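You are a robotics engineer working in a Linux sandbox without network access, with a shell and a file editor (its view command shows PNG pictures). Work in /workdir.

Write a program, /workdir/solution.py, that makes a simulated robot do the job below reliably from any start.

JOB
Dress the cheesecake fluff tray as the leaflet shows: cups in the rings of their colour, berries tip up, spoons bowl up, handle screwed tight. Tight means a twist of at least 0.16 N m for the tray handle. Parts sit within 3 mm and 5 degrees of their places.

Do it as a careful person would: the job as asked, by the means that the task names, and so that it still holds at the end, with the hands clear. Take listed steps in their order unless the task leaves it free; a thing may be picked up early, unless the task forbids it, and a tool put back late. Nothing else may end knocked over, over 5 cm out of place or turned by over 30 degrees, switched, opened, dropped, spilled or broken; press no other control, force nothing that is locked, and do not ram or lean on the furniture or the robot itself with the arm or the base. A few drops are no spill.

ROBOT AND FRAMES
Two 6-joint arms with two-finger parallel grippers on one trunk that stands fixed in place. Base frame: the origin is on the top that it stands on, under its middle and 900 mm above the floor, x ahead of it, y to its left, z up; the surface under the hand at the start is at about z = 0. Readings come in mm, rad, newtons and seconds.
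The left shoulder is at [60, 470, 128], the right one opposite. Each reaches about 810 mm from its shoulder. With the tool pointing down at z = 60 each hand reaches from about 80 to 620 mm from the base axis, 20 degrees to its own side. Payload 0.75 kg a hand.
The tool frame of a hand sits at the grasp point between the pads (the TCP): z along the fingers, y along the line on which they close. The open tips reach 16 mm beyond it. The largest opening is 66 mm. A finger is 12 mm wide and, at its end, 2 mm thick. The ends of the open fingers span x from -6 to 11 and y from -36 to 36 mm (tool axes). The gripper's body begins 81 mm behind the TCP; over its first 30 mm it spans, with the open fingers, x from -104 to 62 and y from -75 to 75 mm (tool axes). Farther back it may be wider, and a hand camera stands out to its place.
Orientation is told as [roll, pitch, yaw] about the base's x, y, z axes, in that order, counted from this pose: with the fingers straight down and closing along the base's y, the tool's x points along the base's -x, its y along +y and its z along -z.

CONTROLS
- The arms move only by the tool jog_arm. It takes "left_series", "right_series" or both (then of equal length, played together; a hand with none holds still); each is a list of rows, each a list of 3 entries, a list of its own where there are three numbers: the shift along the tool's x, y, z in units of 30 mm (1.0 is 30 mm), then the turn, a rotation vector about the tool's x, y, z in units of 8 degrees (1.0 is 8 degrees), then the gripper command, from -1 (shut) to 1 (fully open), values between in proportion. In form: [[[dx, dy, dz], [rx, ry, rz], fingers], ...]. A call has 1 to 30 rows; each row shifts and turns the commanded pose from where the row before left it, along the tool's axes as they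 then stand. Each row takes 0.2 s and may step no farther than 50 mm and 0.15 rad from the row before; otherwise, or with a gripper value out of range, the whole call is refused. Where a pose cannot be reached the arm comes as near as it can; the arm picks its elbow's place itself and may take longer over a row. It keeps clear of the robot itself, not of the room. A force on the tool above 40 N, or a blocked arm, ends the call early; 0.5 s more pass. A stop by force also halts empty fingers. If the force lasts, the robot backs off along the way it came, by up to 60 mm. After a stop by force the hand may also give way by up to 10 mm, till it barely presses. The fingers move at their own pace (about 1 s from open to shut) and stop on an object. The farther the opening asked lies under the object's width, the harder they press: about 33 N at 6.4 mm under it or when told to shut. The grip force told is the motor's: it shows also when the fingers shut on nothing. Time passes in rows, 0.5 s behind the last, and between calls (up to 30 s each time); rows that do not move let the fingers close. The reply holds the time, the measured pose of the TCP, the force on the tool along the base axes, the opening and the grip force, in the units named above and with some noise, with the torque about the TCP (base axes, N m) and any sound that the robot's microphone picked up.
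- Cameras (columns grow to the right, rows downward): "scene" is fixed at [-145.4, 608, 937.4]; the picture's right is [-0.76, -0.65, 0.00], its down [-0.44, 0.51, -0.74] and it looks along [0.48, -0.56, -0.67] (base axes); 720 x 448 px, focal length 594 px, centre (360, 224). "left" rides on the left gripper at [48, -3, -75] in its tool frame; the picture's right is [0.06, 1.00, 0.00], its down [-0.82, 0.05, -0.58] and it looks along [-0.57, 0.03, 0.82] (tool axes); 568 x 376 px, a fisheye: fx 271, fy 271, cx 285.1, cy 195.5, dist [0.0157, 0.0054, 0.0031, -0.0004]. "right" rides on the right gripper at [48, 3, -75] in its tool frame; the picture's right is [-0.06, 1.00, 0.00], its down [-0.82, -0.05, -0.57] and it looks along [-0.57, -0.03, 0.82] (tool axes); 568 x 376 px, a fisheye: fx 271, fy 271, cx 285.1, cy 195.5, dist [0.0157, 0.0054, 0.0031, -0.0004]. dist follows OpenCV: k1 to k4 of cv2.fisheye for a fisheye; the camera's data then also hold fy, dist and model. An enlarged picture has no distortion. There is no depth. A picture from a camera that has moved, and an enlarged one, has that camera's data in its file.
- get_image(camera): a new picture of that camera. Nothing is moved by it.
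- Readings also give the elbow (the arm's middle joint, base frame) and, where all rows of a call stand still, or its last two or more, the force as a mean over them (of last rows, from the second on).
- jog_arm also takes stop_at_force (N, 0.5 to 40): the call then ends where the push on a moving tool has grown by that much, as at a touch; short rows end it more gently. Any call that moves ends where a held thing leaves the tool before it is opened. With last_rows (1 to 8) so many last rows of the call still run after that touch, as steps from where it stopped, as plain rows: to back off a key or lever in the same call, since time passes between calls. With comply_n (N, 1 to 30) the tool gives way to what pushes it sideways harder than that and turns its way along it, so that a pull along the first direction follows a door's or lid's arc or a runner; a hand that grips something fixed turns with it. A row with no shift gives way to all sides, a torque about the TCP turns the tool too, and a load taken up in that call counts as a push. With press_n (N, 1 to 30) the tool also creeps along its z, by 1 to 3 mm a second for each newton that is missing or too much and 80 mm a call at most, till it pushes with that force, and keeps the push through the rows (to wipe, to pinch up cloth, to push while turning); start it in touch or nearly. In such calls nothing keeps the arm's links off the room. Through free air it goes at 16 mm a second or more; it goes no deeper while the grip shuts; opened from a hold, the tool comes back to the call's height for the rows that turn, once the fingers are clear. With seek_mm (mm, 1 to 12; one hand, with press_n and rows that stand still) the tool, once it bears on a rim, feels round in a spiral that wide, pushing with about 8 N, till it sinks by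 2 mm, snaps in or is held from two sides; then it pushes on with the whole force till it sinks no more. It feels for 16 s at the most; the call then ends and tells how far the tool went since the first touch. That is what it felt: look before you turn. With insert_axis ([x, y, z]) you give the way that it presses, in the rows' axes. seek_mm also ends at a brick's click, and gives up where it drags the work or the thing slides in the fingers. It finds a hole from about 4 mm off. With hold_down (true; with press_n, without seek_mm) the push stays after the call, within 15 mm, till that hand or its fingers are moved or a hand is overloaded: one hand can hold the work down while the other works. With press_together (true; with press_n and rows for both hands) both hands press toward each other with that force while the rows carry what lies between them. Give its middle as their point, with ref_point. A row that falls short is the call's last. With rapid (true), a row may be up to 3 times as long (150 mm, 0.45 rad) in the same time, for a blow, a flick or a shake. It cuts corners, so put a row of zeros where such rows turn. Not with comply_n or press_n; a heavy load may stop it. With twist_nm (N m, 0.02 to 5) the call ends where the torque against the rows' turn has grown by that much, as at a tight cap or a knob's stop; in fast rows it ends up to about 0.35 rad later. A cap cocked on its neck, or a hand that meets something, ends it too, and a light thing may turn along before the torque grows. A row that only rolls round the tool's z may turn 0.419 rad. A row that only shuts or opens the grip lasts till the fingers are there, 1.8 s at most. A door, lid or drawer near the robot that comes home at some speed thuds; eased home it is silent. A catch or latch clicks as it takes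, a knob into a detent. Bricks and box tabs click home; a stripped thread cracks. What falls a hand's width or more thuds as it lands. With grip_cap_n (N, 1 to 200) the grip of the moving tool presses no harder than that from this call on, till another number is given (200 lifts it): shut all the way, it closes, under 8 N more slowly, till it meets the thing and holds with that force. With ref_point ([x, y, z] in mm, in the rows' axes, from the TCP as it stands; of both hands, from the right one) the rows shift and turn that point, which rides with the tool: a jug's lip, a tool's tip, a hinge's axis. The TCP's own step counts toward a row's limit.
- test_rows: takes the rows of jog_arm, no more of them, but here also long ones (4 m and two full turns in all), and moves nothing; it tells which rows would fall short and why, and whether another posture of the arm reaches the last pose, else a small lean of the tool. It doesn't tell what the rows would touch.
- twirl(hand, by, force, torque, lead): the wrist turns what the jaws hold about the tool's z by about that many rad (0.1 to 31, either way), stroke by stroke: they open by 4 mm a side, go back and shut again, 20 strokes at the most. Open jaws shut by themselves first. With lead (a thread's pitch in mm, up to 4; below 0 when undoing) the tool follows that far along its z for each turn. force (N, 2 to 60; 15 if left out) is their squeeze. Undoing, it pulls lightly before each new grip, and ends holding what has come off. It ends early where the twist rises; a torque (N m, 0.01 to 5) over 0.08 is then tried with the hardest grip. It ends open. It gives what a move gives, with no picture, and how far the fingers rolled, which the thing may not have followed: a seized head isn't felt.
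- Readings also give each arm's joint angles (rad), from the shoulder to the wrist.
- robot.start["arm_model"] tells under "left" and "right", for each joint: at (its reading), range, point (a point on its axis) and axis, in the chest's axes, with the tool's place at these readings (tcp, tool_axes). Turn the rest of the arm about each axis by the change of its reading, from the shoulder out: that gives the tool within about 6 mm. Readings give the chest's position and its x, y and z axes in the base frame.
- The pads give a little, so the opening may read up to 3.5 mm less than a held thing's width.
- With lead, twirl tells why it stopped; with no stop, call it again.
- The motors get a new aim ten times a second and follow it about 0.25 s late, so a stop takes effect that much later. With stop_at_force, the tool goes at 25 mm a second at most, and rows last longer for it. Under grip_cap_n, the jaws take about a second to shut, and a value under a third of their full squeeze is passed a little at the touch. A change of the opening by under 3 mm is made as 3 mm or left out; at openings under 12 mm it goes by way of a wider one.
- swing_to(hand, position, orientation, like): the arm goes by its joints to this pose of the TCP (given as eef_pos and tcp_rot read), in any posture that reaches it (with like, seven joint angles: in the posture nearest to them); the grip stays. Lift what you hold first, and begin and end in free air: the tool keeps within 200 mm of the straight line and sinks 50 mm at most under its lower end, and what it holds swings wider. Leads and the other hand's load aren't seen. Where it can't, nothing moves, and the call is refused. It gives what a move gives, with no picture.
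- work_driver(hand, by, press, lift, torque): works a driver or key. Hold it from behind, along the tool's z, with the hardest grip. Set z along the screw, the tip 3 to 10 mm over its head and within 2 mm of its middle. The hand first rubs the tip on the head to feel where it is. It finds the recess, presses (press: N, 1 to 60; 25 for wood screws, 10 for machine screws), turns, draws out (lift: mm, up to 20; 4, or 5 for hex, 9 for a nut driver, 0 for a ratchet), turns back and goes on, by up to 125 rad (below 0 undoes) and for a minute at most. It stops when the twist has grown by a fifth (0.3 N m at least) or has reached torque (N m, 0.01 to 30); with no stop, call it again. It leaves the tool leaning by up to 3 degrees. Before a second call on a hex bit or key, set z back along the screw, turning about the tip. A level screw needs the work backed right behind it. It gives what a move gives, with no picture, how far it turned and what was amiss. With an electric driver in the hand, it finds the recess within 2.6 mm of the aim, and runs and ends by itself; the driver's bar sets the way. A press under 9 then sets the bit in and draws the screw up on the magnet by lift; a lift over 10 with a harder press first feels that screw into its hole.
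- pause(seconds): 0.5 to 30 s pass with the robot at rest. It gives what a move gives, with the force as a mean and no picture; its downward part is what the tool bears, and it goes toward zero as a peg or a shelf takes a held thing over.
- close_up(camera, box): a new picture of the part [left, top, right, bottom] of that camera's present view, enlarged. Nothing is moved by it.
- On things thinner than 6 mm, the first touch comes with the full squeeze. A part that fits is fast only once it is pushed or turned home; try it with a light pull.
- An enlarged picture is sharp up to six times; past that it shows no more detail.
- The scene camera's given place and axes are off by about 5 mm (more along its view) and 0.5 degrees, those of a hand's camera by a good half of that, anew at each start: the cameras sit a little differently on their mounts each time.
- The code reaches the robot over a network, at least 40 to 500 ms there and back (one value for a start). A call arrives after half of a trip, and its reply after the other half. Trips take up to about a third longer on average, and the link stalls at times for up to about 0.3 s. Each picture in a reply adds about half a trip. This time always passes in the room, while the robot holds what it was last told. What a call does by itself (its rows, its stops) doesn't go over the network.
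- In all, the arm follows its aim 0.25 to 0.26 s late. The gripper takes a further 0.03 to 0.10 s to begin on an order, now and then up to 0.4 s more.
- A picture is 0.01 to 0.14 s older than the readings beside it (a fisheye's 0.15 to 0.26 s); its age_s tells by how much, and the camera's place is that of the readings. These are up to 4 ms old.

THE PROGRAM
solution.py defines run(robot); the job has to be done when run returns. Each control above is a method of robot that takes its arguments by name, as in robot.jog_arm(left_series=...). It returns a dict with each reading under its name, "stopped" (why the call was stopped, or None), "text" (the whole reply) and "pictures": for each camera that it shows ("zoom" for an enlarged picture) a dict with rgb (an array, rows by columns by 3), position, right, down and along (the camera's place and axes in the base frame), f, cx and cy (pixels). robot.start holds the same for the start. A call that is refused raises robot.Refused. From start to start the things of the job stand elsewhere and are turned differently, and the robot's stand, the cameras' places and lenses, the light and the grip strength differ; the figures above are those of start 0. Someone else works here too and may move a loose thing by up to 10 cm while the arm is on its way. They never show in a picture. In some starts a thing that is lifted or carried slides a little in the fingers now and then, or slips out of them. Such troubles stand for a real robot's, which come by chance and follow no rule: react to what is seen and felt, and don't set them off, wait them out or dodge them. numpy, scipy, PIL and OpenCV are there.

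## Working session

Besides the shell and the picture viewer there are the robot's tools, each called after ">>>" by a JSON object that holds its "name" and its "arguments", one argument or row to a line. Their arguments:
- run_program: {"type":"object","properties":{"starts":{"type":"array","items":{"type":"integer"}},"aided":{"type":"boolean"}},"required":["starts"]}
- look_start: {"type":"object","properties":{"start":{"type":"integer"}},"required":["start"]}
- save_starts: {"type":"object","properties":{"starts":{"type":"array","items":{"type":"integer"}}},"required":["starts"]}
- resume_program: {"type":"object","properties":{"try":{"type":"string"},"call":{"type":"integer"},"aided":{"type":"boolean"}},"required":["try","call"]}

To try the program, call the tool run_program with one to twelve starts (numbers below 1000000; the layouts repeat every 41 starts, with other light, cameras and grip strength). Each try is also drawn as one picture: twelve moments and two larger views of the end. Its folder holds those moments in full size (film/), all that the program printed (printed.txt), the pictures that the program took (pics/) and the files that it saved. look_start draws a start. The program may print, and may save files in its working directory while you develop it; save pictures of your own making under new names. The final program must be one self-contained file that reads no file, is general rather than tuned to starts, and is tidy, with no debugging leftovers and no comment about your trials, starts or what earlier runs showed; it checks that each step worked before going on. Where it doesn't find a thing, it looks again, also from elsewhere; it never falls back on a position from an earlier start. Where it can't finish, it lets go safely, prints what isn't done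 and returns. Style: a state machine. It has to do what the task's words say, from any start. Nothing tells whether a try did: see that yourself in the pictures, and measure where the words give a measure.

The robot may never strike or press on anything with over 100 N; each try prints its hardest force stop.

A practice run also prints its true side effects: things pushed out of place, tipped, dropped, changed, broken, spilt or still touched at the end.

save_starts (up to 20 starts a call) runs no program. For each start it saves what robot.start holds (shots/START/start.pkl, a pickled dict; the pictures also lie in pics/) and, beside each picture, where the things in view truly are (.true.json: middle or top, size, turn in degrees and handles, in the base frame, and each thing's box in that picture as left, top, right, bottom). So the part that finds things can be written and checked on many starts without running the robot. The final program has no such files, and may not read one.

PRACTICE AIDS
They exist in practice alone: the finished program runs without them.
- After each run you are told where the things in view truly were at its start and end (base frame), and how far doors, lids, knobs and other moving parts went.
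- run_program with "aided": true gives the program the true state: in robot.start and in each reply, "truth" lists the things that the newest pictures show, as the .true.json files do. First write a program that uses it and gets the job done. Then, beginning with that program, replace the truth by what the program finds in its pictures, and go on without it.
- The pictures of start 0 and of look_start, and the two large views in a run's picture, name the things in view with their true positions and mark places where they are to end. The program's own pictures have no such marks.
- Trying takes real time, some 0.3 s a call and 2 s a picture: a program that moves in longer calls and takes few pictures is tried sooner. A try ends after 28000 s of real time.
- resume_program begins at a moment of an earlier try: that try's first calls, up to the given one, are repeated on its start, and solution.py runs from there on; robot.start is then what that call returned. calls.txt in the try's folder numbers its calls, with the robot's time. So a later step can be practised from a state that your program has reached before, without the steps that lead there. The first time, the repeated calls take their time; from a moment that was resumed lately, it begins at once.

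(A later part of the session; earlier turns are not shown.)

>>> {"name": "run_program", "arguments": {
  "starts": [70,123,125,126,129,130,133,134,136,140,147,152],
  "aided": true
}}

```text
start 70: the program ran to its end; ended at 1474 s after 939 calls; force stops 0; side effects: none; picture: runs/031_start70/film.png
truly, at the start (base frame, mm): round serving tray middle [325.0, -10.0, 87.0], turned -90.0 degrees; vanilla fluff cup middle [430.0, 310.0, 98.0], turned -90.0 degrees; strawberry fluff cup middle [335.0, 205.0, 98.0], turned -90.0 degrees; cocoa fluff cup middle [240.0, 310.0, 98.0], turned -90.0 degrees; vanilla fluff cup middle [240.0, 205.0, 98.0], turned -90.0 degrees; strawberry fluff cup middle [335.0, 310.0, 98.0], turned -90.0 degrees; cocoa fluff cup middle [430.0, 205.0, 98.0], turned -90.0 degrees; tasting spoon middle [435.0, -194.0, 116.0], turned -90.0 degrees; tasting spoon middle [435.0, -228.0, 116.0], turned -90.0 degrees; tasting spoon middle [435.0, -262.0, 116.0], turned -90.0 degrees; tasting spoon middle [435.0, -296.0, 116.0], turned -90.0 degrees; tasting spoon middle [435.0, -330.0, 116.0], turned -90.0 degrees; tasting spoon middle [435.0, -364.0, 116.0], turned -90.0 degrees; garnish berry middle [345.0, -211.0, 81.0], turned -90.0 degrees; garnish berry middle [345.0, -272.0, 81.0], turned -20.0 degrees; garnish berry middle [345.0, -334.0, 81.0], turned 50.0 degrees
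truly, at the end (base frame, mm): round serving tray middle [323.0, -11.0, 87.0], turned -90.0 degrees; vanilla fluff cup middle [325.0, 70.0, 107.0], turned -141.0 degrees; strawberry fluff cup middle [255.0, 31.0, 107.0], turned -110.0 degrees; cocoa fluff cup middle [254.0, -50.0, 107.0], turned -110.0 degrees; vanilla fluff cup middle [324.0, -91.0, 107.0], turned -101.0 degrees; strawberry fluff cup middle [393.0, -52.0, 107.0], turned -130.0 degrees; cocoa fluff cup middle [393.0, 28.0, 107.0], turned -92.0 degrees; tasting spoon middle [271.0, -98.0, 134.0], turned -91.0 degrees; tasting spoon middle [375.0, -100.0, 134.0], turned -92.0 degrees; tasting spoon middle [219.0, -8.0, 134.0], turned -91.0 degrees; tasting spoon middle [428.0, -10.0, 134.0], turned -92.0 degrees; tasting spoon middle [272.0, 80.0, 134.0], turned -92.0 degrees; tasting spoon middle [376.0, 76.0, 134.0], turned -90.0 degrees; garnish berry middle [325.0, -90.0, 150.0], turned -120.0 degrees; garnish berry middle [254.0, -49.0, 150.0], turned 39.0 degrees; garnish berry middle [255.0, 31.0, 150.0], turned 69.0 degrees
[146] The cup is not where it should be.
[609] The berry sits 1.8 mm off.
[613] The berry sits 2.4 mm off.
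[616] The berry sits 1.6 mm off.
[618] The berry sits 1.8 mm off.
[620] The berry sits 3.4 mm off.
[939] The tray is dressed.
[939] wall 2216 cpu 209 {'start': (1, 0), 'jog_arm': (600, 1163), 'get_image': (188, 309), 'close_up': (151, 270)}

start 123: the program ran to its end; ended at 1432 s after 974 calls; force stops 0; side effects: none; picture: runs/031_start123/film.png
truly, at the start (base frame, mm): round serving tray middle [325.0, -10.0, 87.0], turned -90.0 degrees; vanilla fluff cup middle [430.0, 310.0, 98.0], turned -90.0 degrees; strawberry fluff cup middle [335.0, 205.0, 98.0], turned -90.0 degrees; cocoa fluff cup middle [240.0, 310.0, 98.0], turned -90.0 degrees; vanilla fluff cup middle [240.0, 205.0, 98.0], turned -90.0 degrees; strawberry fluff cup middle [335.0, 310.0, 98.0], turned -90.0 degrees; cocoa fluff cup middle [430.0, 205.0, 98.0], turned -90.0 degrees; tasting spoon middle [435.0, -194.0, 116.0], turned -90.0 degrees; tasting spoon middle [435.0, -228.0, 116.0], turned -90.0 degrees; tasting spoon middle [435.0, -262.0, 116.0], turned -90.0 degrees; tasting spoon middle [435.0, -296.0, 116.0], turned -90.0 degrees; tasting spoon middle [435.0, -330.0, 116.0], turned -90.0 degrees; tasting spoon middle [435.0, -364.0, 116.0], turned -90.0 degrees; garnish berry middle [345.0, -211.0, 81.0], turned -90.0 degrees; garnish berry middle [345.0, -272.0, 81.0], turned -20.0 degrees; garnish berry middle [345.0, -334.0, 81.0], turned 50.0 degrees
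truly, at the end (base frame, mm): round serving tray middle [324.0, -12.0, 87.0], turned -90.0 degrees; vanilla fluff cup middle [325.0, 69.0, 107.0], turned -140.0 degrees; strawberry fluff cup middle [255.0, 29.0, 107.0], turned -121.0 degrees; cocoa fluff cup middle [255.0, -51.0, 107.0], turned -121.0 degrees; vanilla fluff cup middle [324.0, -92.0, 107.0], turned -101.0 degrees; strawberry fluff cup middle [394.0, -53.0, 107.0], turned -130.0 degrees; cocoa fluff cup middle [394.0, 27.0, 107.0], turned -100.0 degrees; tasting spoon middle [271.0, -99.0, 134.0], turned -89.0 degrees; tasting spoon middle [375.0, -100.0, 134.0], turned -91.0 degrees; tasting spoon middle [220.0, -9.0, 134.0], turned -90.0 degrees; tasting spoon middle [428.0, -14.0, 134.0], turned -91.0 degrees; tasting spoon middle [272.0, 81.0, 134.0], turned -90.0 degrees; tasting spoon middle [377.0, 80.0, 134.0], turned -91.0 degrees; garnish berry middle [324.0, -92.0, 150.0], turned -121.0 degrees; garnish berry middle [255.0, -51.0, 150.0], turned 51.0 degrees; garnish berry middle [255.0, 29.0, 150.0], turned 70.0 degrees
[665] The berry sits 4.4 mm off.
[670] The berry sits 2.9 mm off.
[672] The berry sits 4.6 mm off.
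[974] The tray is dressed.
[974] wall 2291 cpu 191 {'start': (1, 0), 'jog_arm': (543, 1122), 'get_image': (267, 430), 'close_up': (164, 296)}

start 125: the program ran to its end; ended at 2196 s after 1159 calls; force stops 0; side effects: none; picture: runs/031_start125/film.png
truly, at the start (base frame, mm): round serving tray middle [325.0, 40.0, 87.0], turned -90.0 degrees; vanilla fluff cup middle [430.0, 360.0, 98.0], turned -90.0 degrees; strawberry fluff cup middle [335.0, 255.0, 98.0], turned -90.0 degrees; cocoa fluff cup middle [240.0, 360.0, 98.0], turned -90.0 degrees; vanilla fluff cup middle [240.0, 255.0, 98.0], turned -90.0 degrees; strawberry fluff cup middle [335.0, 360.0, 98.0], turned -90.0 degrees; cocoa fluff cup middle [430.0, 255.0, 98.0], turned -90.0 degrees; tasting spoon middle [435.0, -144.0, 116.0], turned -90.0 degrees; tasting spoon middle [435.0, -178.0, 116.0], turned -90.0 degrees; tasting spoon middle [435.0, -212.0, 116.0], turned -90.0 degrees; tasting spoon middle [435.0, -246.0, 116.0], turned -90.0 degrees; tasting spoon middle [435.0, -280.0, 116.0], turned -90.0 degrees; tasting spoon middle [435.0, -314.0, 116.0], turned -90.0 degrees; garnish berry middle [345.0, -161.0, 81.0], turned -90.0 degrees; garnish berry middle [346.0, -222.0, 81.0], turned -20.0 degrees; garnish berry middle [345.0, -284.0, 81.0], turned 50.0 degrees
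truly, at the end (base frame, mm): round serving tray middle [325.0, 41.0, 87.0], turned -90.0 degrees; vanilla fluff cup middle [325.0, 120.0, 107.0], turned -120.0 degrees; strawberry fluff cup middle [255.0, 81.0, 107.0], turned -83.0 degrees; cocoa fluff cup middle [394.0, 80.0, 107.0], turned -111.0 degrees; vanilla fluff cup middle [326.0, -39.0, 107.0], turned -90.0 degrees; strawberry fluff cup middle [395.0, 1.0, 107.0], turned -125.0 degrees; cocoa fluff cup middle [256.0, 0.0, 107.0], turned -120.0 degrees; tasting spoon middle [273.0, -47.0, 134.0], turned -90.0 degrees; tasting spoon middle [377.0, -47.0, 134.0], turned -89.0 degrees; tasting spoon middle [220.0, 42.0, 134.0], turned -91.0 degrees; tasting spoon middle [429.0, 43.0, 134.0], turned -91.0 degrees; tasting spoon middle [273.0, 129.0, 134.0], turned -90.0 degrees; tasting spoon middle [377.0, 133.0, 134.0], turned -91.0 degrees; garnish berry middle [326.0, -38.0, 150.0], turned -130.0 degrees; garnish berry middle [394.0, 2.0, 150.0], turned -1.0 degrees; garnish berry middle [255.0, 81.0, 150.0], turned 68.0 degrees
[88] In carry: the left arm was stopped in row 5 (left hand): the held thing left the tool; the commanded pose is now the measured one.
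[184] The cup is not where it should be.
[253] In carry: the left arm was stopped in row 6 (left hand): the held thing left the tool; the commanded pose is now the measured one.
[459] The spoon sits 3.8 mm off.
[779] The berry sits 2.1 mm off.
[782] The berry sits 2.8 mm off.
[786] The berry sits 1.7 mm off.
[790] The berry sits 3.9 mm off.
[913] The berry sits 2.5 mm off.
[1159] The tray is dressed.
[1159] wall 2985 cpu 263 {'start': (1, 0), 'jog_arm': (686, 1576), 'get_image': (272, 480), 'close_up': (201, 388)}

start 126: the program ran to its end; ended at 1531 s after 1114 calls; force stops 0; side effects: none; picture: runs/031_start126/film.png
truly, at the start (base frame, mm): round serving tray middle [325.0, -10.0, 87.0], turned -90.0 degrees; vanilla fluff cup middle [430.0, 310.0, 98.0], turned -90.0 degrees; strawberry fluff cup middle [335.0, 205.0, 98.0], turned -90.0 degrees; cocoa fluff cup middle [240.0, 310.0, 98.0], turned -90.0 degrees; vanilla fluff cup middle [240.0, 205.0, 98.0], turned -90.0 degrees; strawberry fluff cup middle [335.0, 310.0, 98.0], turned -90.0 degrees; cocoa fluff cup middle [430.0, 205.0, 98.0], turned -90.0 degrees; tasting spoon middle [435.0, -194.0, 116.0], turned -90.0 degrees; tasting spoon middle [435.0, -228.0, 116.0], turned -90.0 degrees; tasting spoon middle [435.0, -262.0, 116.0], turned -90.0 degrees; tasting spoon middle [435.0, -296.0, 116.0], turned -90.0 degrees; tasting spoon middle [435.0, -330.0, 116.0], turned -90.0 degrees; tasting spoon middle [435.0, -364.0, 116.0], turned -90.0 degrees; garnish berry middle [345.0, -211.0, 81.0], turned -90.0 degrees; garnish berry middle [345.0, -272.0, 81.0], turned -20.0 degrees; garnish berry middle [345.0, -334.0, 81.0], turned 50.0 degrees
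truly, at the end (base frame, mm): round serving tray middle [327.0, -8.0, 87.0], turned -90.0 degrees; vanilla fluff cup middle [326.0, 72.0, 107.0], turned -132.0 degrees; strawberry fluff cup middle [258.0, 32.0, 107.0], turned -120.0 degrees; cocoa fluff cup middle [258.0, -48.0, 107.0], turned -110.0 degrees; vanilla fluff cup middle [327.0, -88.0, 107.0], turned -90.0 degrees; strawberry fluff cup middle [396.0, -47.0, 107.0], turned -127.0 degrees; cocoa fluff cup middle [395.0, 32.0, 107.0], turned -100.0 degrees; tasting spoon middle [275.0, -97.0, 134.0], turned -90.0 degrees; tasting spoon middle [379.0, -96.0, 134.0], turned -90.0 degrees; tasting spoon middle [223.0, -6.0, 134.0], turned -91.0 degrees; tasting spoon middle [432.0, -8.0, 134.0], turned -91.0 degrees; tasting spoon middle [275.0, 84.0, 134.0], turned -90.0 degrees; tasting spoon middle [379.0, 84.0, 134.0], turned -91.0 degrees; garnish berry middle [327.0, -87.0, 150.0], turned -122.0 degrees; garnish berry middle [258.0, -47.0, 150.0], turned 51.0 degrees; garnish berry middle [258.0, 33.0, 150.0], turned 72.0 degrees
[201] The cup is not where it should be.
[704] The spoon sits 5.5 mm off.
[708] The berry sits 2.5 mm off.
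[715] The berry sits 2.1 mm off.
[717] The berry sits 2.4 mm off.
[872] In grip: the right arm was stopped in row 5 (right hand): the held thing left the tool; the commanded pose is now the measured one.
[1114] The tray is dressed.
[1114] wall 2545 cpu 219 {'start': (1, 0), 'jog_arm': (592, 1203), 'get_image': (325, 521), 'close_up': (197, 334)}

start 129: the program ran to its end; ended at 1509 s after 1081 calls; force stops 0; side effects: none; picture: runs/031_start129/film.png
truly, at the start (base frame, mm): round serving tray middle [325.0, -10.0, 87.0], turned -90.0 degrees; vanilla fluff cup middle [430.0, 310.0, 98.0], turned -90.0 degrees; strawberry fluff cup middle [335.0, 205.0, 98.0], turned -90.0 degrees; cocoa fluff cup middle [240.0, 310.0, 98.0], turned -90.0 degrees; vanilla fluff cup middle [240.0, 205.0, 98.0], turned -90.0 degrees; strawberry fluff cup middle [335.0, 310.0, 98.0], turned -90.0 degrees; cocoa fluff cup middle [430.0, 205.0, 98.0], turned -90.0 degrees; tasting spoon middle [435.0, -194.0, 116.0], turned -90.0 degrees; tasting spoon middle [435.0, -228.0, 116.0], turned -90.0 degrees; tasting spoon middle [435.0, -262.0, 116.0], turned -90.0 degrees; tasting spoon middle [435.0, -296.0, 116.0], turned -90.0 degrees; tasting spoon middle [435.0, -330.0, 116.0], turned -90.0 degrees; tasting spoon middle [435.0, -364.0, 116.0], turned -90.0 degrees; garnish berry middle [345.0, -211.0, 81.0], turned -90.0 degrees; garnish berry middle [345.0, -272.0, 81.0], turned -20.0 degrees; garnish berry middle [345.0, -334.0, 81.0], turned 50.0 degrees
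truly, at the end (base frame, mm): round serving tray middle [327.0, -8.0, 87.0], turned -90.0 degrees; vanilla fluff cup middle [327.0, 72.0, 107.0], turned -140.0 degrees; strawberry fluff cup middle [258.0, 31.0, 107.0], turned -121.0 degrees; cocoa fluff cup middle [257.0, -48.0, 107.0], turned -110.0 degrees; vanilla fluff cup middle [326.0, -89.0, 107.0], turned -92.0 degrees; strawberry fluff cup middle [396.0, -47.0, 107.0], turned -130.0 degrees; cocoa fluff cup middle [396.0, 31.0, 107.0], turned -100.0 degrees; tasting spoon middle [275.0, -96.0, 134.0], turned -90.0 degrees; tasting spoon middle [223.0, -6.0, 134.0], turned -90.0 degrees; tasting spoon middle [275.0, 83.0, 134.0], turned -91.0 degrees; tasting spoon middle [431.0, -7.0, 134.0], turned -91.0 degrees; tasting spoon middle [379.0, 83.0, 134.0], turned -91.0 degrees; garnish berry middle [257.0, -47.0, 150.0], turned -31.0 degrees; garnish berry middle [327.0, -90.0, 150.0], turned -41.0 degrees; garnish berry middle [396.0, -47.0, 150.0], turned 80.0 degrees; garnish berry middle [258.0, 31.0, 150.0], turned 118.0 degrees
[85] The cup is not where it should be.
[315] The spoon sits 2.5 mm off.
[768] The berry sits 3.2 mm off.
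[773] The berry sits 2.6 mm off.
[777] The berry sits 1.8 mm off.
[1081] The tray is dressed.
[1081] wall 2402 cpu 207 {'start': (1, 0), 'jog_arm': (630, 1186), 'get_image': (270, 425), 'close_up': (181, 311)}

start 130: the program ran to its end; ended at 2029 s after 1255 calls; force stops 0; side effects: none; picture: runs/031_start130/film.png
truly, at the start (base frame, mm): round serving tray middle [325.0, 40.0, 87.0], turned -90.0 degrees; vanilla fluff cup middle [430.0, 360.0, 98.0], turned -90.0 degrees; strawberry fluff cup middle [335.0, 255.0, 98.0], turned -90.0 degrees; cocoa fluff cup middle [240.0, 360.0, 98.0], turned -90.0 degrees; vanilla fluff cup middle [240.0, 255.0, 98.0], turned -90.0 degrees; strawberry fluff cup middle [335.0, 360.0, 98.0], turned -90.0 degrees; cocoa fluff cup middle [430.0, 255.0, 98.0], turned -90.0 degrees; tasting spoon middle [435.0, -144.0, 116.0], turned -90.0 degrees; tasting spoon middle [435.0, -178.0, 116.0], turned -90.0 degrees; tasting spoon middle [435.0, -212.0, 116.0], turned -90.0 degrees; tasting spoon middle [435.0, -246.0, 116.0], turned -90.0 degrees; tasting spoon middle [435.0, -280.0, 116.0], turned -90.0 degrees; tasting spoon middle [435.0, -314.0, 116.0], turned -90.0 degrees; garnish berry middle [345.0, -161.0, 81.0], turned -90.0 degrees; garnish berry middle [346.0, -222.0, 81.0], turned -20.0 degrees; garnish berry middle [345.0, -284.0, 81.0], turned 50.0 degrees
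truly, at the end (base frame, mm): round serving tray middle [325.0, 41.0, 87.0], turned -90.0 degrees; vanilla fluff cup middle [325.0, 122.0, 107.0], turned -121.0 degrees; strawberry fluff cup middle [257.0, 81.0, 107.0], turned -100.0 degrees; cocoa fluff cup middle [394.0, 82.0, 107.0], turned -109.0 degrees; vanilla fluff cup middle [325.0, -39.0, 107.0], turned -89.0 degrees; strawberry fluff cup middle [395.0, 1.0, 107.0], turned -120.0 degrees; cocoa fluff cup middle [257.0, 1.0, 107.0], turned -130.0 degrees; tasting spoon middle [377.0, -47.0, 134.0], turned -91.0 degrees; tasting spoon middle [222.0, 41.0, 134.0], turned -90.0 degrees; tasting spoon middle [429.0, 39.0, 134.0], turned -91.0 degrees; tasting spoon middle [275.0, 131.0, 134.0], turned -91.0 degrees; tasting spoon middle [378.0, 131.0, 134.0], turned -91.0 degrees; tasting spoon middle [435.0, -314.0, 116.0], turned -89.0 degrees; garnish berry middle [326.0, -38.0, 150.0], turned -80.0 degrees; garnish berry middle [395.0, 1.0, 150.0], turned 4.0 degrees; garnish berry middle [257.0, 80.0, 150.0], turned 70.0 degrees
[334] The spoon is not where it should be.
[695] The spoon sits 3.0 mm off.
[946] The berry sits 3.3 mm off.
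[949] The berry sits 1.7 mm off.
[955] The berry sits 1.9 mm off.
[957] The berry sits 2.2 mm off.
[1255] Not done: spoon.
[1255] wall 2916 cpu 367 {'start': (1, 0), 'jog_arm': (751, 1482), 'get_image': (288, 427), 'close_up': (216, 342)}

start 133: the program ran to its end; ended at 1662 s after 911 calls; force stops 0; side effects: none; picture: runs/031_start133/film.png
truly, at the start (base frame, mm): round serving tray middle [325.0, -10.0, 87.0], turned -90.0 degrees; vanilla fluff cup middle [430.0, 310.0, 98.0], turned -90.0 degrees; strawberry fluff cup middle [335.0, 205.0, 98.0], turned -90.0 degrees; cocoa fluff cup middle [240.0, 310.0, 98.0], turned -90.0 degrees; vanilla fluff cup middle [240.0, 205.0, 98.0], turned -90.0 degrees; strawberry fluff cup middle [335.0, 310.0, 98.0], turned -90.0 degrees; cocoa fluff cup middle [430.0, 205.0, 98.0], turned -90.0 degrees; tasting spoon middle [435.0, -194.0, 116.0], turned -90.0 degrees; tasting spoon middle [435.0, -228.0, 116.0], turned -90.0 degrees; tasting spoon middle [435.0, -262.0, 116.0], turned -90.0 degrees; tasting spoon middle [435.0, -296.0, 116.0], turned -90.0 degrees; tasting spoon middle [435.0, -330.0, 116.0], turned -90.0 degrees; tasting spoon middle [435.0, -364.0, 116.0], turned -90.0 degrees; garnish berry middle [345.0, -211.0, 81.0], turned -90.0 degrees; garnish berry middle [345.0, -272.0, 81.0], turned -20.0 degrees; garnish berry middle [345.0, -334.0, 81.0], turned 50.0 degrees
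truly, at the end (base frame, mm): round serving tray middle [324.0, -11.0, 87.0], turned -90.0 degrees; vanilla fluff cup middle [324.0, 68.0, 107.0], turned -140.0 degrees; strawberry fluff cup middle [255.0, 28.0, 107.0], turned -121.0 degrees; cocoa fluff cup middle [254.0, -51.0, 107.0], turned -110.0 degrees; vanilla fluff cup middle [324.0, -92.0, 107.0], turned -91.0 degrees; strawberry fluff cup middle [393.0, -52.0, 107.0], turned -130.0 degrees; cocoa fluff cup middle [393.0, 28.0, 107.0], turned -100.0 degrees; tasting spoon middle [273.0, -100.0, 134.0], turned -92.0 degrees; tasting spoon middle [377.0, -101.0, 134.0], turned -92.0 degrees; tasting spoon middle [220.0, -9.0, 134.0], turned -90.0 degrees; tasting spoon middle [428.0, -10.0, 134.0], turned -92.0 degrees; tasting spoon middle [273.0, 81.0, 134.0], turned -89.0 degrees; tasting spoon middle [376.0, 81.0, 134.0], turned -90.0 degrees; garnish berry middle [324.0, -92.0, 150.0], turned -120.0 degrees; garnish berry middle [255.0, -51.0, 150.0], turned 40.0 degrees; garnish berry middle [255.0, 30.0, 150.0], turned 68.0 degrees
[233] The spoon sits 5.7 mm off.
[301] The spoon sits 4.4 mm off.
[426] The spoon sits 2.4 mm off.
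[660] The berry sits 2.0 mm off.
[662] The berry sits 2.2 mm off.
[669] The berry sits 2.3 mm off.
[911] The tray is dressed.
[911] wall 2379 cpu 201 {'start': (1, 0), 'jog_arm': (562, 1287), 'get_image': (176, 312), 'close_up': (173, 353)}

start 134: the program ran to its end; ended at 1851 s after 1221 calls; force stops 0; side effects: none; picture: runs/031_start134/film.png
truly, at the start (base frame, mm): round serving tray middle [325.0, 40.0, 87.0], turned -90.0 degrees; vanilla fluff cup middle [430.0, 360.0, 98.0], turned -90.0 degrees; strawberry fluff cup middle [335.0, 255.0, 98.0], turned -90.0 degrees; cocoa fluff cup middle [240.0, 360.0, 98.0], turned -90.0 degrees; vanilla fluff cup middle [240.0, 255.0, 98.0], turned -90.0 degrees; strawberry fluff cup middle [335.0, 360.0, 98.0], turned -90.0 degrees; cocoa fluff cup middle [430.0, 255.0, 98.0], turned -90.0 degrees; tasting spoon middle [435.0, -144.0, 116.0], turned -90.0 degrees; tasting spoon middle [435.0, -178.0, 116.0], turned -90.0 degrees; tasting spoon middle [435.0, -212.0, 116.0], turned -90.0 degrees; tasting spoon middle [435.0, -246.0, 116.0], turned -90.0 degrees; tasting spoon middle [435.0, -280.0, 116.0], turned -90.0 degrees; tasting spoon middle [435.0, -314.0, 116.0], turned -90.0 degrees; garnish berry middle [345.0, -161.0, 81.0], turned -90.0 degrees; garnish berry middle [346.0, -222.0, 81.0], turned -20.0 degrees; garnish berry middle [345.0, -284.0, 81.0], turned 50.0 degrees
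truly, at the end (base frame, mm): round serving tray middle [320.0, 45.0, 87.0], turned -92.0 degrees; vanilla fluff cup middle [322.0, 126.0, 107.0], turned -122.0 degrees; strawberry fluff cup middle [251.0, 88.0, 107.0], turned -103.0 degrees; cocoa fluff cup middle [390.0, 83.0, 107.0], turned -102.0 degrees; vanilla fluff cup middle [317.0, -34.0, 107.0], turned -92.0 degrees; strawberry fluff cup middle [388.0, 4.0, 107.0], turned -121.0 degrees; cocoa fluff cup middle [248.0, 7.0, 107.0], turned -128.0 degrees; tasting spoon middle [265.0, -41.0, 134.0], turned -92.0 degrees; tasting spoon middle [369.0, -49.0, 134.0], turned -92.0 degrees; tasting spoon middle [216.0, 51.0, 134.0], turned -93.0 degrees; tasting spoon middle [423.0, 43.0, 134.0], turned -90.0 degrees; tasting spoon middle [271.0, 139.0, 134.0], turned -92.0 degrees; tasting spoon middle [375.0, 131.0, 134.0], turned -90.0 degrees; garnish berry middle [318.0, -34.0, 150.0], turned -132.0 degrees; garnish berry middle [388.0, 5.0, 150.0], turned -2.0 degrees; garnish berry middle [252.0, 88.0, 150.0], turned 67.0 degrees
[304] The spoon sits 2.7 mm off.
[342] The spoon sits 2.9 mm off.
[467] In lower: the spoon does not go into its seat.
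[500] The spoon sits 3.3 mm off.
[747] The berry sits 2.9 mm off.
[749] The berry sits 2.6 mm off.
[751] The berry sits 1.7 mm off.
[754] The berry sits 3.2 mm off.
[757] The berry sits 2.1 mm off.
[861] The berry sits 2.0 mm off.
[1097] The spoon sits 6.7 mm off.
[1097] The spoon sits 5.3 mm off.
[1221] The tray is dressed.
[1221] wall 2759 cpu 247 {'start': (1, 0), 'jog_arm': (766, 1502), 'get_image': (216, 349), 'close_up': (239, 406)}

start 136: the program ran to its end; ended at 1680 s after 1054 calls; force stops 0; side effects: none; picture: runs/031_start136/film.png
truly, at the start (base frame, mm): round serving tray middle [325.0, 40.0, 87.0], turned -90.0 degrees; vanilla fluff cup middle [430.0, 360.0, 98.0], turned -90.0 degrees; strawberry fluff cup middle [335.0, 255.0, 98.0], turned -90.0 degrees; cocoa fluff cup middle [240.0, 360.0, 98.0], turned -90.0 degrees; vanilla fluff cup middle [240.0, 255.0, 98.0], turned -90.0 degrees; strawberry fluff cup middle [335.0, 360.0, 98.0], turned -90.0 degrees; cocoa fluff cup middle [430.0, 255.0, 98.0], turned -90.0 degrees; tasting spoon middle [435.0, -144.0, 116.0], turned -90.0 degrees; tasting spoon middle [435.0, -178.0, 116.0], turned -90.0 degrees; tasting spoon middle [435.0, -212.0, 116.0], turned -90.0 degrees; tasting spoon middle [435.0, -246.0, 116.0], turned -90.0 degrees; tasting spoon middle [435.0, -280.0, 116.0], turned -90.0 degrees; tasting spoon middle [435.0, -314.0, 116.0], turned -90.0 degrees; garnish berry middle [345.0, -161.0, 81.0], turned -90.0 degrees; garnish berry middle [346.0, -222.0, 81.0], turned -20.0 degrees; garnish berry middle [345.0, -284.0, 81.0], turned 50.0 degrees
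truly, at the end (base frame, mm): round serving tray middle [324.0, 40.0, 87.0], turned -90.0 degrees; vanilla fluff cup middle [325.0, 121.0, 107.0], turned -120.0 degrees; strawberry fluff cup middle [256.0, 80.0, 107.0], turned -100.0 degrees; cocoa fluff cup middle [394.0, 80.0, 107.0], turned -111.0 degrees; vanilla fluff cup middle [324.0, -39.0, 107.0], turned -90.0 degrees; strawberry fluff cup middle [393.0, 1.0, 107.0], turned -120.0 degrees; cocoa fluff cup middle [255.0, 1.0, 107.0], turned -130.0 degrees; tasting spoon middle [272.0, -49.0, 134.0], turned -91.0 degrees; tasting spoon middle [375.0, -48.0, 134.0], turned -90.0 degrees; tasting spoon middle [221.0, 39.0, 134.0], turned -91.0 degrees; tasting spoon middle [429.0, 42.0, 134.0], turned -90.0 degrees; tasting spoon middle [273.0, 133.0, 134.0], turned -92.0 degrees; tasting spoon middle [377.0, 132.0, 134.0], turned -90.0 degrees; garnish berry middle [325.0, -39.0, 150.0], turned -130.0 degrees; garnish berry middle [392.0, -1.0, 150.0], turned -1.0 degrees; garnish berry middle [255.0, 81.0, 150.0], turned 69.0 degrees
[258] The spoon sits 3.4 mm off.
[750] The berry sits 2.6 mm off.
[752] The berry sits 2.1 mm off.
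[754] The berry sits 2.7 mm off.
[761] The berry sits 1.7 mm off.
[1054] The tray is dressed.
[1054] wall 2549 cpu 191 {'start': (1, 0), 'jog_arm': (591, 1284), 'get_image': (266, 460), 'close_up': (197, 371)}

start 140: the program ran to its end; ended at 1604 s after 1090 calls; force stops 0; side effects: none; picture: runs/031_start140/film.png
truly, at the start (base frame, mm): round serving tray middle [325.0, -10.0, 87.0], turned -90.0 degrees; vanilla fluff cup middle [430.0, 310.0, 98.0], turned -90.0 degrees; strawberry fluff cup middle [335.0, 205.0, 98.0], turned -90.0 degrees; cocoa fluff cup middle [240.0, 310.0, 98.0], turned -90.0 degrees; vanilla fluff cup middle [240.0, 205.0, 98.0], turned -90.0 degrees; strawberry fluff cup middle [335.0, 310.0, 98.0], turned -90.0 degrees; cocoa fluff cup middle [430.0, 205.0, 98.0], turned -90.0 degrees; tasting spoon middle [435.0, -194.0, 116.0], turned -90.0 degrees; tasting spoon middle [435.0, -228.0, 116.0], turned -90.0 degrees; tasting spoon middle [435.0, -262.0, 116.0], turned -90.0 degrees; tasting spoon middle [435.0, -296.0, 116.0], turned -90.0 degrees; tasting spoon middle [435.0, -330.0, 116.0], turned -90.0 degrees; garnish berry middle [345.0, -211.0, 81.0], turned -90.0 degrees; garnish berry middle [345.0, -272.0, 81.0], turned -20.0 degrees; garnish berry middle [345.0, -334.0, 81.0], turned 50.0 degrees; garnish berry middle [282.0, -210.0, 81.0], turned 120.0 degrees
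truly, at the end (base frame, mm): round serving tray middle [326.0, -9.0, 87.0], turned -90.0 degrees; vanilla fluff cup middle [327.0, 71.0, 107.0], turned -141.0 degrees; strawberry fluff cup middle [257.0, 31.0, 107.0], turned -121.0 degrees; cocoa fluff cup middle [256.0, -49.0, 107.0], turned -120.0 degrees; vanilla fluff cup middle [325.0, -89.0, 107.0], turned -97.0 degrees; strawberry fluff cup middle [395.0, -49.0, 107.0], turned -131.0 degrees; cocoa fluff cup middle [395.0, 30.0, 107.0], turned -100.0 degrees; tasting spoon middle [273.0, -97.0, 134.0], turned -90.0 degrees; tasting spoon middle [377.0, -100.0, 134.0], turned -90.0 degrees; tasting spoon middle [222.0, -10.0, 134.0], turned -90.0 degrees; tasting spoon middle [430.0, -8.0, 134.0], turned -90.0 degrees; tasting spoon middle [275.0, 83.0, 134.0], turned -90.0 degrees; tasting spoon middle [379.0, 82.0, 134.0], turned -91.0 degrees; garnish berry middle [325.0, -89.0, 150.0], turned -122.0 degrees; garnish berry middle [257.0, -48.0, 150.0], turned 50.0 degrees; garnish berry middle [257.0, 30.0, 150.0], turned 70.0 degrees
[78] The cup is not where it should be.
[247] The spoon sits 3.8 mm off.
[418] The spoon sits 2.2 mm off.
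[688] The berry sits 1.7 mm off.
[690] The berry sits 2.0 mm off.
[692] The berry sits 2.0 mm off.
[695] The berry sits 2.9 mm off.
[697] The berry sits 2.5 mm off.
[964] The spoon sits 0.5 mm off.
[1016] The spoon sits 3.0 mm off.
[1090] The tray is dressed.
[1090] wall 2504 cpu 245 {'start': (1, 0), 'jog_arm': (662, 1264), 'get_image': (214, 340), 'close_up': (214, 372)}

start 147: the program ran to its end; ended at 1642 s after 1185 calls; force stops 0; side effects: none; picture: runs/031_start147/film.png
truly, at the start (base frame, mm): round serving tray middle [325.0, -10.0, 87.0], turned -90.0 degrees; vanilla fluff cup middle [430.0, 310.0, 98.0], turned -90.0 degrees; strawberry fluff cup middle [335.0, 205.0, 98.0], turned -90.0 degrees; cocoa fluff cup middle [240.0, 310.0, 98.0], turned -90.0 degrees; vanilla fluff cup middle [240.0, 205.0, 98.0], turned -90.0 degrees; strawberry fluff cup middle [335.0, 310.0, 98.0], turned -90.0 degrees; cocoa fluff cup middle [430.0, 205.0, 98.0], turned -90.0 degrees; tasting spoon middle [435.0, -194.0, 116.0], turned -90.0 degrees; tasting spoon middle [435.0, -228.0, 116.0], turned -90.0 degrees; tasting spoon middle [435.0, -262.0, 116.0], turned -90.0 degrees; tasting spoon middle [435.0, -296.0, 116.0], turned -90.0 degrees; tasting spoon middle [435.0, -330.0, 116.0], turned -90.0 degrees; tasting spoon middle [435.0, -364.0, 116.0], turned -90.0 degrees; garnish berry middle [345.0, -211.0, 81.0], turned -90.0 degrees; garnish berry middle [345.0, -272.0, 81.0], turned -20.0 degrees; garnish berry middle [345.0, -334.0, 81.0], turned 50.0 degrees
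truly, at the end (base frame, mm): round serving tray middle [324.0, -11.0, 87.0], turned -90.0 degrees; vanilla fluff cup middle [324.0, 68.0, 107.0], turned -141.0 degrees; strawberry fluff cup middle [255.0, 30.0, 107.0], turned -111.0 degrees; cocoa fluff cup middle [255.0, -51.0, 107.0], turned -110.0 degrees; vanilla fluff cup middle [324.0, -91.0, 107.0], turned -100.0 degrees; strawberry fluff cup middle [393.0, -52.0, 107.0], turned -148.0 degrees; cocoa fluff cup middle [394.0, 29.0, 107.0], turned -110.0 degrees; tasting spoon middle [272.0, -98.0, 134.0], turned -92.0 degrees; tasting spoon middle [220.0, -8.0, 134.0], turned -90.0 degrees; tasting spoon middle [427.0, -11.0, 134.0], turned -91.0 degrees; tasting spoon middle [273.0, 82.0, 134.0], turned -90.0 degrees; tasting spoon middle [377.0, 81.0, 134.0], turned -91.0 degrees; garnish berry middle [256.0, -51.0, 150.0], turned -60.0 degrees; garnish berry middle [392.0, -53.0, 150.0], turned 10.0 degrees; garnish berry middle [254.0, 30.0, 150.0], turned 70.0 degrees; garnish berry middle [324.0, -90.0, 150.0], turned 2.0 degrees
[109] The cup is not where it should be.
[285] The spoon sits 3.2 mm off.
[426] The spoon sits 2.9 mm off.
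[458] The spoon sits 3.8 mm off.
[490] The spoon sits 5.6 mm off.
[705] In carry: the right arm was stopped in row 9 (right hand): the held thing left the tool; the commanded pose is now the measured one.
[915] The berry sits 1.8 mm off.
[1185] The tray is dressed.
[1185] wall 2670 cpu 244 {'start': (1, 0), 'jog_arm': (658, 1331), 'get_image': (309, 471), 'close_up': (218, 354)}

start 152: the program ran to its end; ended at 1428 s after 1073 calls; force stops 0; side effects: none; picture: runs/031_start152/film.png
truly, at the start (base frame, mm): round serving tray middle [325.0, -10.0, 87.0], turned -90.0 degrees; vanilla fluff cup middle [430.0, 310.0, 98.0], turned -90.0 degrees; strawberry fluff cup middle [335.0, 205.0, 98.0], turned -90.0 degrees; cocoa fluff cup middle [240.0, 310.0, 98.0], turned -90.0 degrees; vanilla fluff cup middle [240.0, 205.0, 98.0], turned -90.0 degrees; strawberry fluff cup middle [335.0, 310.0, 98.0], turned -90.0 degrees; cocoa fluff cup middle [430.0, 205.0, 98.0], turned -90.0 degrees; tasting spoon middle [435.0, -194.0, 116.0], turned -90.0 degrees; tasting spoon middle [435.0, -228.0, 116.0], turned -90.0 degrees; tasting spoon middle [435.0, -262.0, 116.0], turned -90.0 degrees; tasting spoon middle [435.0, -296.0, 116.0], turned -90.0 degrees; tasting spoon middle [435.0, -330.0, 116.0], turned -90.0 degrees; tasting spoon middle [435.0, -364.0, 116.0], turned -90.0 degrees; garnish berry middle [345.0, -211.0, 81.0], turned -90.0 degrees; garnish berry middle [345.0, -272.0, 81.0], turned -20.0 degrees; garnish berry middle [345.0, -334.0, 81.0], turned 50.0 degrees
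truly, at the end (base frame, mm): round serving tray middle [327.0, -8.0, 87.0], turned -90.0 degrees; vanilla fluff cup middle [328.0, 71.0, 107.0], turned -140.0 degrees; strawberry fluff cup middle [259.0, 31.0, 107.0], turned -120.0 degrees; cocoa fluff cup middle [257.0, -49.0, 107.0], turned -110.0 degrees; vanilla fluff cup middle [327.0, -88.0, 107.0], turned -100.0 degrees; strawberry fluff cup middle [396.0, -49.0, 107.0], turned -131.0 degrees; cocoa fluff cup middle [396.0, 32.0, 107.0], turned -100.0 degrees; tasting spoon middle [275.0, -96.0, 134.0], turned -90.0 degrees; tasting spoon middle [379.0, -96.0, 134.0], turned -89.0 degrees; tasting spoon middle [223.0, -6.0, 134.0], turned -90.0 degrees; tasting spoon middle [431.0, -7.0, 134.0], turned -90.0 degrees; tasting spoon middle [275.0, 84.0, 134.0], turned -90.0 degrees; tasting spoon middle [380.0, 83.0, 134.0], turned -91.0 degrees; garnish berry middle [327.0, -89.0, 150.0], turned -120.0 degrees; garnish berry middle [258.0, -49.0, 150.0], turned 41.0 degrees; garnish berry middle [258.0, 32.0, 150.0], turned 71.0 degrees
[542] The berry is not where it should be.
[764] The berry sits 2.9 mm off.
[769] The berry sits 5.6 mm off.
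[1073] The tray is dressed.
[1073] wall 2368 cpu 200 {'start': (1, 0), 'jog_arm': (576, 1112), 'get_image': (316, 494), 'close_up': (181, 312)}
```

```bash
cd /workdir; cp -r src src_031; ls runs | tail -15; wc -l src/*; grep -n "" runs/031_start130/notes.txt | tail -90 | cut -c1-220
```

```text
030_start95
030_start97
030_start99
031_start123
031_start125
031_start126
031_start129
031_start130
031_start133
031_start134
031_start136
031_start140
031_start147
031_start152
031_start70
   126 src/10_geometry.py
   141 src/20_view.py
   320 src/30_arm.py
   117 src/40_tray.py
   317 src/45_shapes.py
   234 src/47_scan.py
   174 src/50_room.py
   384 src/60_parts.py
   845 src/70_job.py
  2658 total
921:1153 swing_back   
922:1154    fit 1 0.76/0.98 [ 0.1 -0.3 -0.5 -0.5  0.1 -0. ]
923:1156    fit 1 0.67/0.98 [-0.2  0.3 -0.   0.  -0.4 -0. ]
924:1159    ends [331.9  45.8 210. ] [-0.1 -0.   0.4] left miss [-0.9 -1.  -0.3]
925:1159 stroke   
926:1162    stroke 7 False miss [-0.2  0.4  0.2] []
927:1162 swing_back   
928:1164    fit 1 0.78/0.97 [-0.2  0.2 -0.4 -0.4  0.  -0. ]
929:1166    fit 1 0.66/0.98 [ 0.3 -0.2 -0.1  0.  -0.3 -0. ]
930:1169    ends [332.1  45.9 209.4] [-0.5  0.2  0.5] left miss [-1.5 -0.  -0.6]
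931:1169 stroke   
932:1172    stroke 8 False miss [ 0.1 -0.1 -0.7] []
933:1172 swing_back   
934:1174    fit 1 0.77/0.97 [ 0.1 -0.3 -0.2 -0.4  0.  -0. ]
935:1176    fit 1 0.66/0.98 [ 0.   0.4 -0.   0.  -0.4 -0. ]
936:1179    ends [332.1  46.  209.2] [-0.5 -0.2  0.6] left miss [-1.1  0.2 -0.1]
937:1179 stroke   
938:1182    stroke 9 False miss [ 0.7 -0.5 -0.6] []
939:1182 swing_back   
940:1183    fit 1 0.76/0.97 [ 0.1 -0.1 -0.5 -0.4  0.1 -0. ]
941:1185    fit 1 0.69/0.97 [ 0.2 -0.1  0.2  0.1 -0.4  0. ]
942:1185    ends [332.4  45.8 208.9] [-0.6 -0.2  0.4] left miss [-0.  -0.1 -1.1]
943:1185 stroke   
944:1188    stroke 10 False miss [-1.2 -0.2 -0.9] []
945:1188 swing_back   
946:1190    fit 1 0.76/0.97 [-0.1  0.3 -0.3 -0.4  0.1  0. ]
947:1192    fit 1 0.66/0.98 [-0.6 -0.2 -0.   0.1 -0.4  0. ]
948:1195    ends [331.7  45.9 208.6] [-0.   0.   0.4] left miss [-0.7 -0.3 -1.3]
949:1195 stroke   
950:1198    stroke 11 False miss [ 0.3  0.6 -0.9] []
951:1198 swing_back   
952:1200    fit 1 0.75/0.98 [ 0.1  0.   0.2 -0.5  0.1 -0. ]
953:1202    fit 1 0.66/0.98 [ 0.1 -0.3 -0.1  0.  -0.4  0. ]
954:1205    ends [331.9  45.5 208.7] [-0.1  0.4  0.5] left miss [-1.3  0.2 -2.1]
955:1205 stroke   
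956:1212    stroke 12 True miss [-11.6  12.   47.9] [0.15, 0.31, 0.21, 0.33]
957:1212 inspect   
958:1214    fit 14 0.63/0.35 [ 0.2  2.3  0.   0.   0.  -0.1]
959:1216    fit 14 0.67/0.31 [ 0.3  1.6  0.2  0.1 -0.1 -0.2]
960:1218    fit 14 0.69/0.26 [ 0.4  1.3 -0.5  0.1 -0.1 -0.1]
961:1228    fit 14 0.75/0.28 [ 0.1  1.6  0.3  0.1  0.  -0.1]
962:1232    fit 14 0.67/0.32 [-0.1  1.3  0.2 -0.1 -0.1 -0.1]
963:1236    fit 14 0.68/0.32 [-0.1  1.6 -0.1 -0.1 -0.  -0.2]
964:1241    judge cu [400.  85.] 0.68 [-1.1  0.2 -0.7] 1.1 true (394.0, 82.0, 107.0, 0)
965:1241    judge cu [331. 125.] 0.53 [0.1 1.2 0.2] 0.7 true (325.0, 122.0, 107.0, 0)
966:1241    judge cu [262.  84.] 0.64 [ 0.5 -1.  -0.9] 0.5 true (257.0, 81.0, 107.0, 0)
967:1241    judge cu [262.   4.] 0.60 [ 0.5 -1.1 -0.8] 0.3 true (257.0, 1.0, 107.0, 0)
968:1241    judge cu [332. -35.] 0.58 [-0.2  0.4 -1.1] 1.1 true (325.0, -39.0, 107.0, 0)
969:1241    judge cu [401.   5.] 0.63 [-1.5 -0.2 -0.6] 1.4 true (395.0, 1.0, 107.0, 0)
970:1241    judge sp [383. 135.] 0.49 [-0.4 -0.1 -0.4] 1.4 true (378.0, 131.0, 134.0, 0)
971:1241    judge sp [279. 135.] 0.49 [ 0.2 -0.8  0.4] 1.2 true (275.0, 131.0, 134.0, 0)
972:1241    judge sp [227.  44.] 0.69 [-0.6 -0.5  0.4] 1.1 true (222.0, 41.0, 134.0, 0)
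973:1241    judge sp [384. -45.] 0.56 [-0.1  1.7 -0.2] 3.0 true (377.0, -47.0, 134.0, 2)
974:1241    judge sp [435.  45.] 0.61 [ 0.  -1.5 -0.1] 2.0 true (429.0, 39.0, 134.0, 3)
975:1241    judge be [400.  85.] 0.96 [ 0.   1.3 -0. ] 0.0 true None
976:1241    judge be [331. 125.] 0.91 [-1.2  0.2  0. ] 0.1 true None
977:1241    judge be [262.  84.] 0.90 [ 0.1 -2.1  0.2] 0.1 true (257.0, 80.0, 150.0, 0)
978:1241    judge be [263.   4.] 0.86 [ 0.6 -1.9  0.1] 0.1 true None
979:1241    judge be [332. -35.] 0.93 [-0.3  0.7 -0.1] 0.2 true (326.0, -38.0, 150.0, 0)
980:1241    judge be [400.   5.] 0.93 [ 0.5 -1.1  0. ] 0.1 true (395.0, 1.0, 150.0, 0)
981:1241    judge ha [331.  45.] 0.64 [ 0.1 -0.2 -4.5] 0.1 true None
982:1241    cpu 12.56
983:1241 view_berries   
984:1243    fit 1 0.72/1.00 [ 0.3  1.1  0.   0.  -0.  -0. ]
985:1243    fit 1 0.82/1.00 [ 0.1  1.8  0.   0.  -0.  -0. ]
986:1243    seeds 0.28 slant 0 scale 8.5
987:1243    off [331. -34.] [0.4 0.1] True true (array([1., 1.]), 0)
988:1246    fit 1 0.79/1.00 [ 0.1  1.9 -0.  -0.   0.   0. ]
989:1246    fit 1 0.91/1.00 [ 0.8  2.5  0.   0.  -0.   0. ]
990:1246    seeds 0.28 slant 0 scale 8.5
991:1246    off [263.   3.] [-0.2 -0.4] True true None
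992:1248    fit 1 0.58/1.00 [ 2.5  0.4  0.  -0.  -0.  -0. ]
993:1248    fit 1 0.90/1.00 [ 0.1  1.2  0.  -0.   0.  -0. ]
994:1248    seeds 0.32 slant 18 scale 6.6
995:1248    off [399.   5.] [0.4 0.5] True true (array([0., 0.]), 0)
996:1250    fit 1 0.82/1.00 [ 0.2  2.3 -0.   0.   0.   0. ]
997:1250    fit 1 0.90/1.00 [ 0.5  2.3  0.   0.  -0.  -0. ]
998:1250    seeds 0.29 slant 0 scale 8.6
999:1250    off [262.  83.] [ 0.1 -0.3] True true (array([ 0., -1.]), 0)
1000:1252    fit 1 0.69/1.00 [ 0.6  1.  -0.   0.  -0.  -0. ]
1001:1252    fit 1 0.83/1.00 [-0.3  0.5  0.  -0.   0.  -0. ]
1002:1252    seeds 0.28 slant 1 scale 8.3
1003:1252    off [399.  85.] [ 0.1 -0. ] True true None
1004:1254    fit 1 0.82/1.00 [-1.9  0.1 -0.   0.  -0.   0. ]
1005:1254    fit 1 0.78/1.00 [-0.6  1.   0.   0.   0.  -0. ]
1006:1254    seeds 0.28 slant 1 scale 8.6
1007:1254    off [331. 126.] [-0.3 -0.7] True true None
1008:1254 finish   @2912
1009:1255 >> Not done: spoon.
1010:1255 >> wall 2916 cpu 367 {'start': (1, 0), 'jog_arm': (751, 1482), 'get_image': (288, 427), 'close_up': (216, 342)}
```

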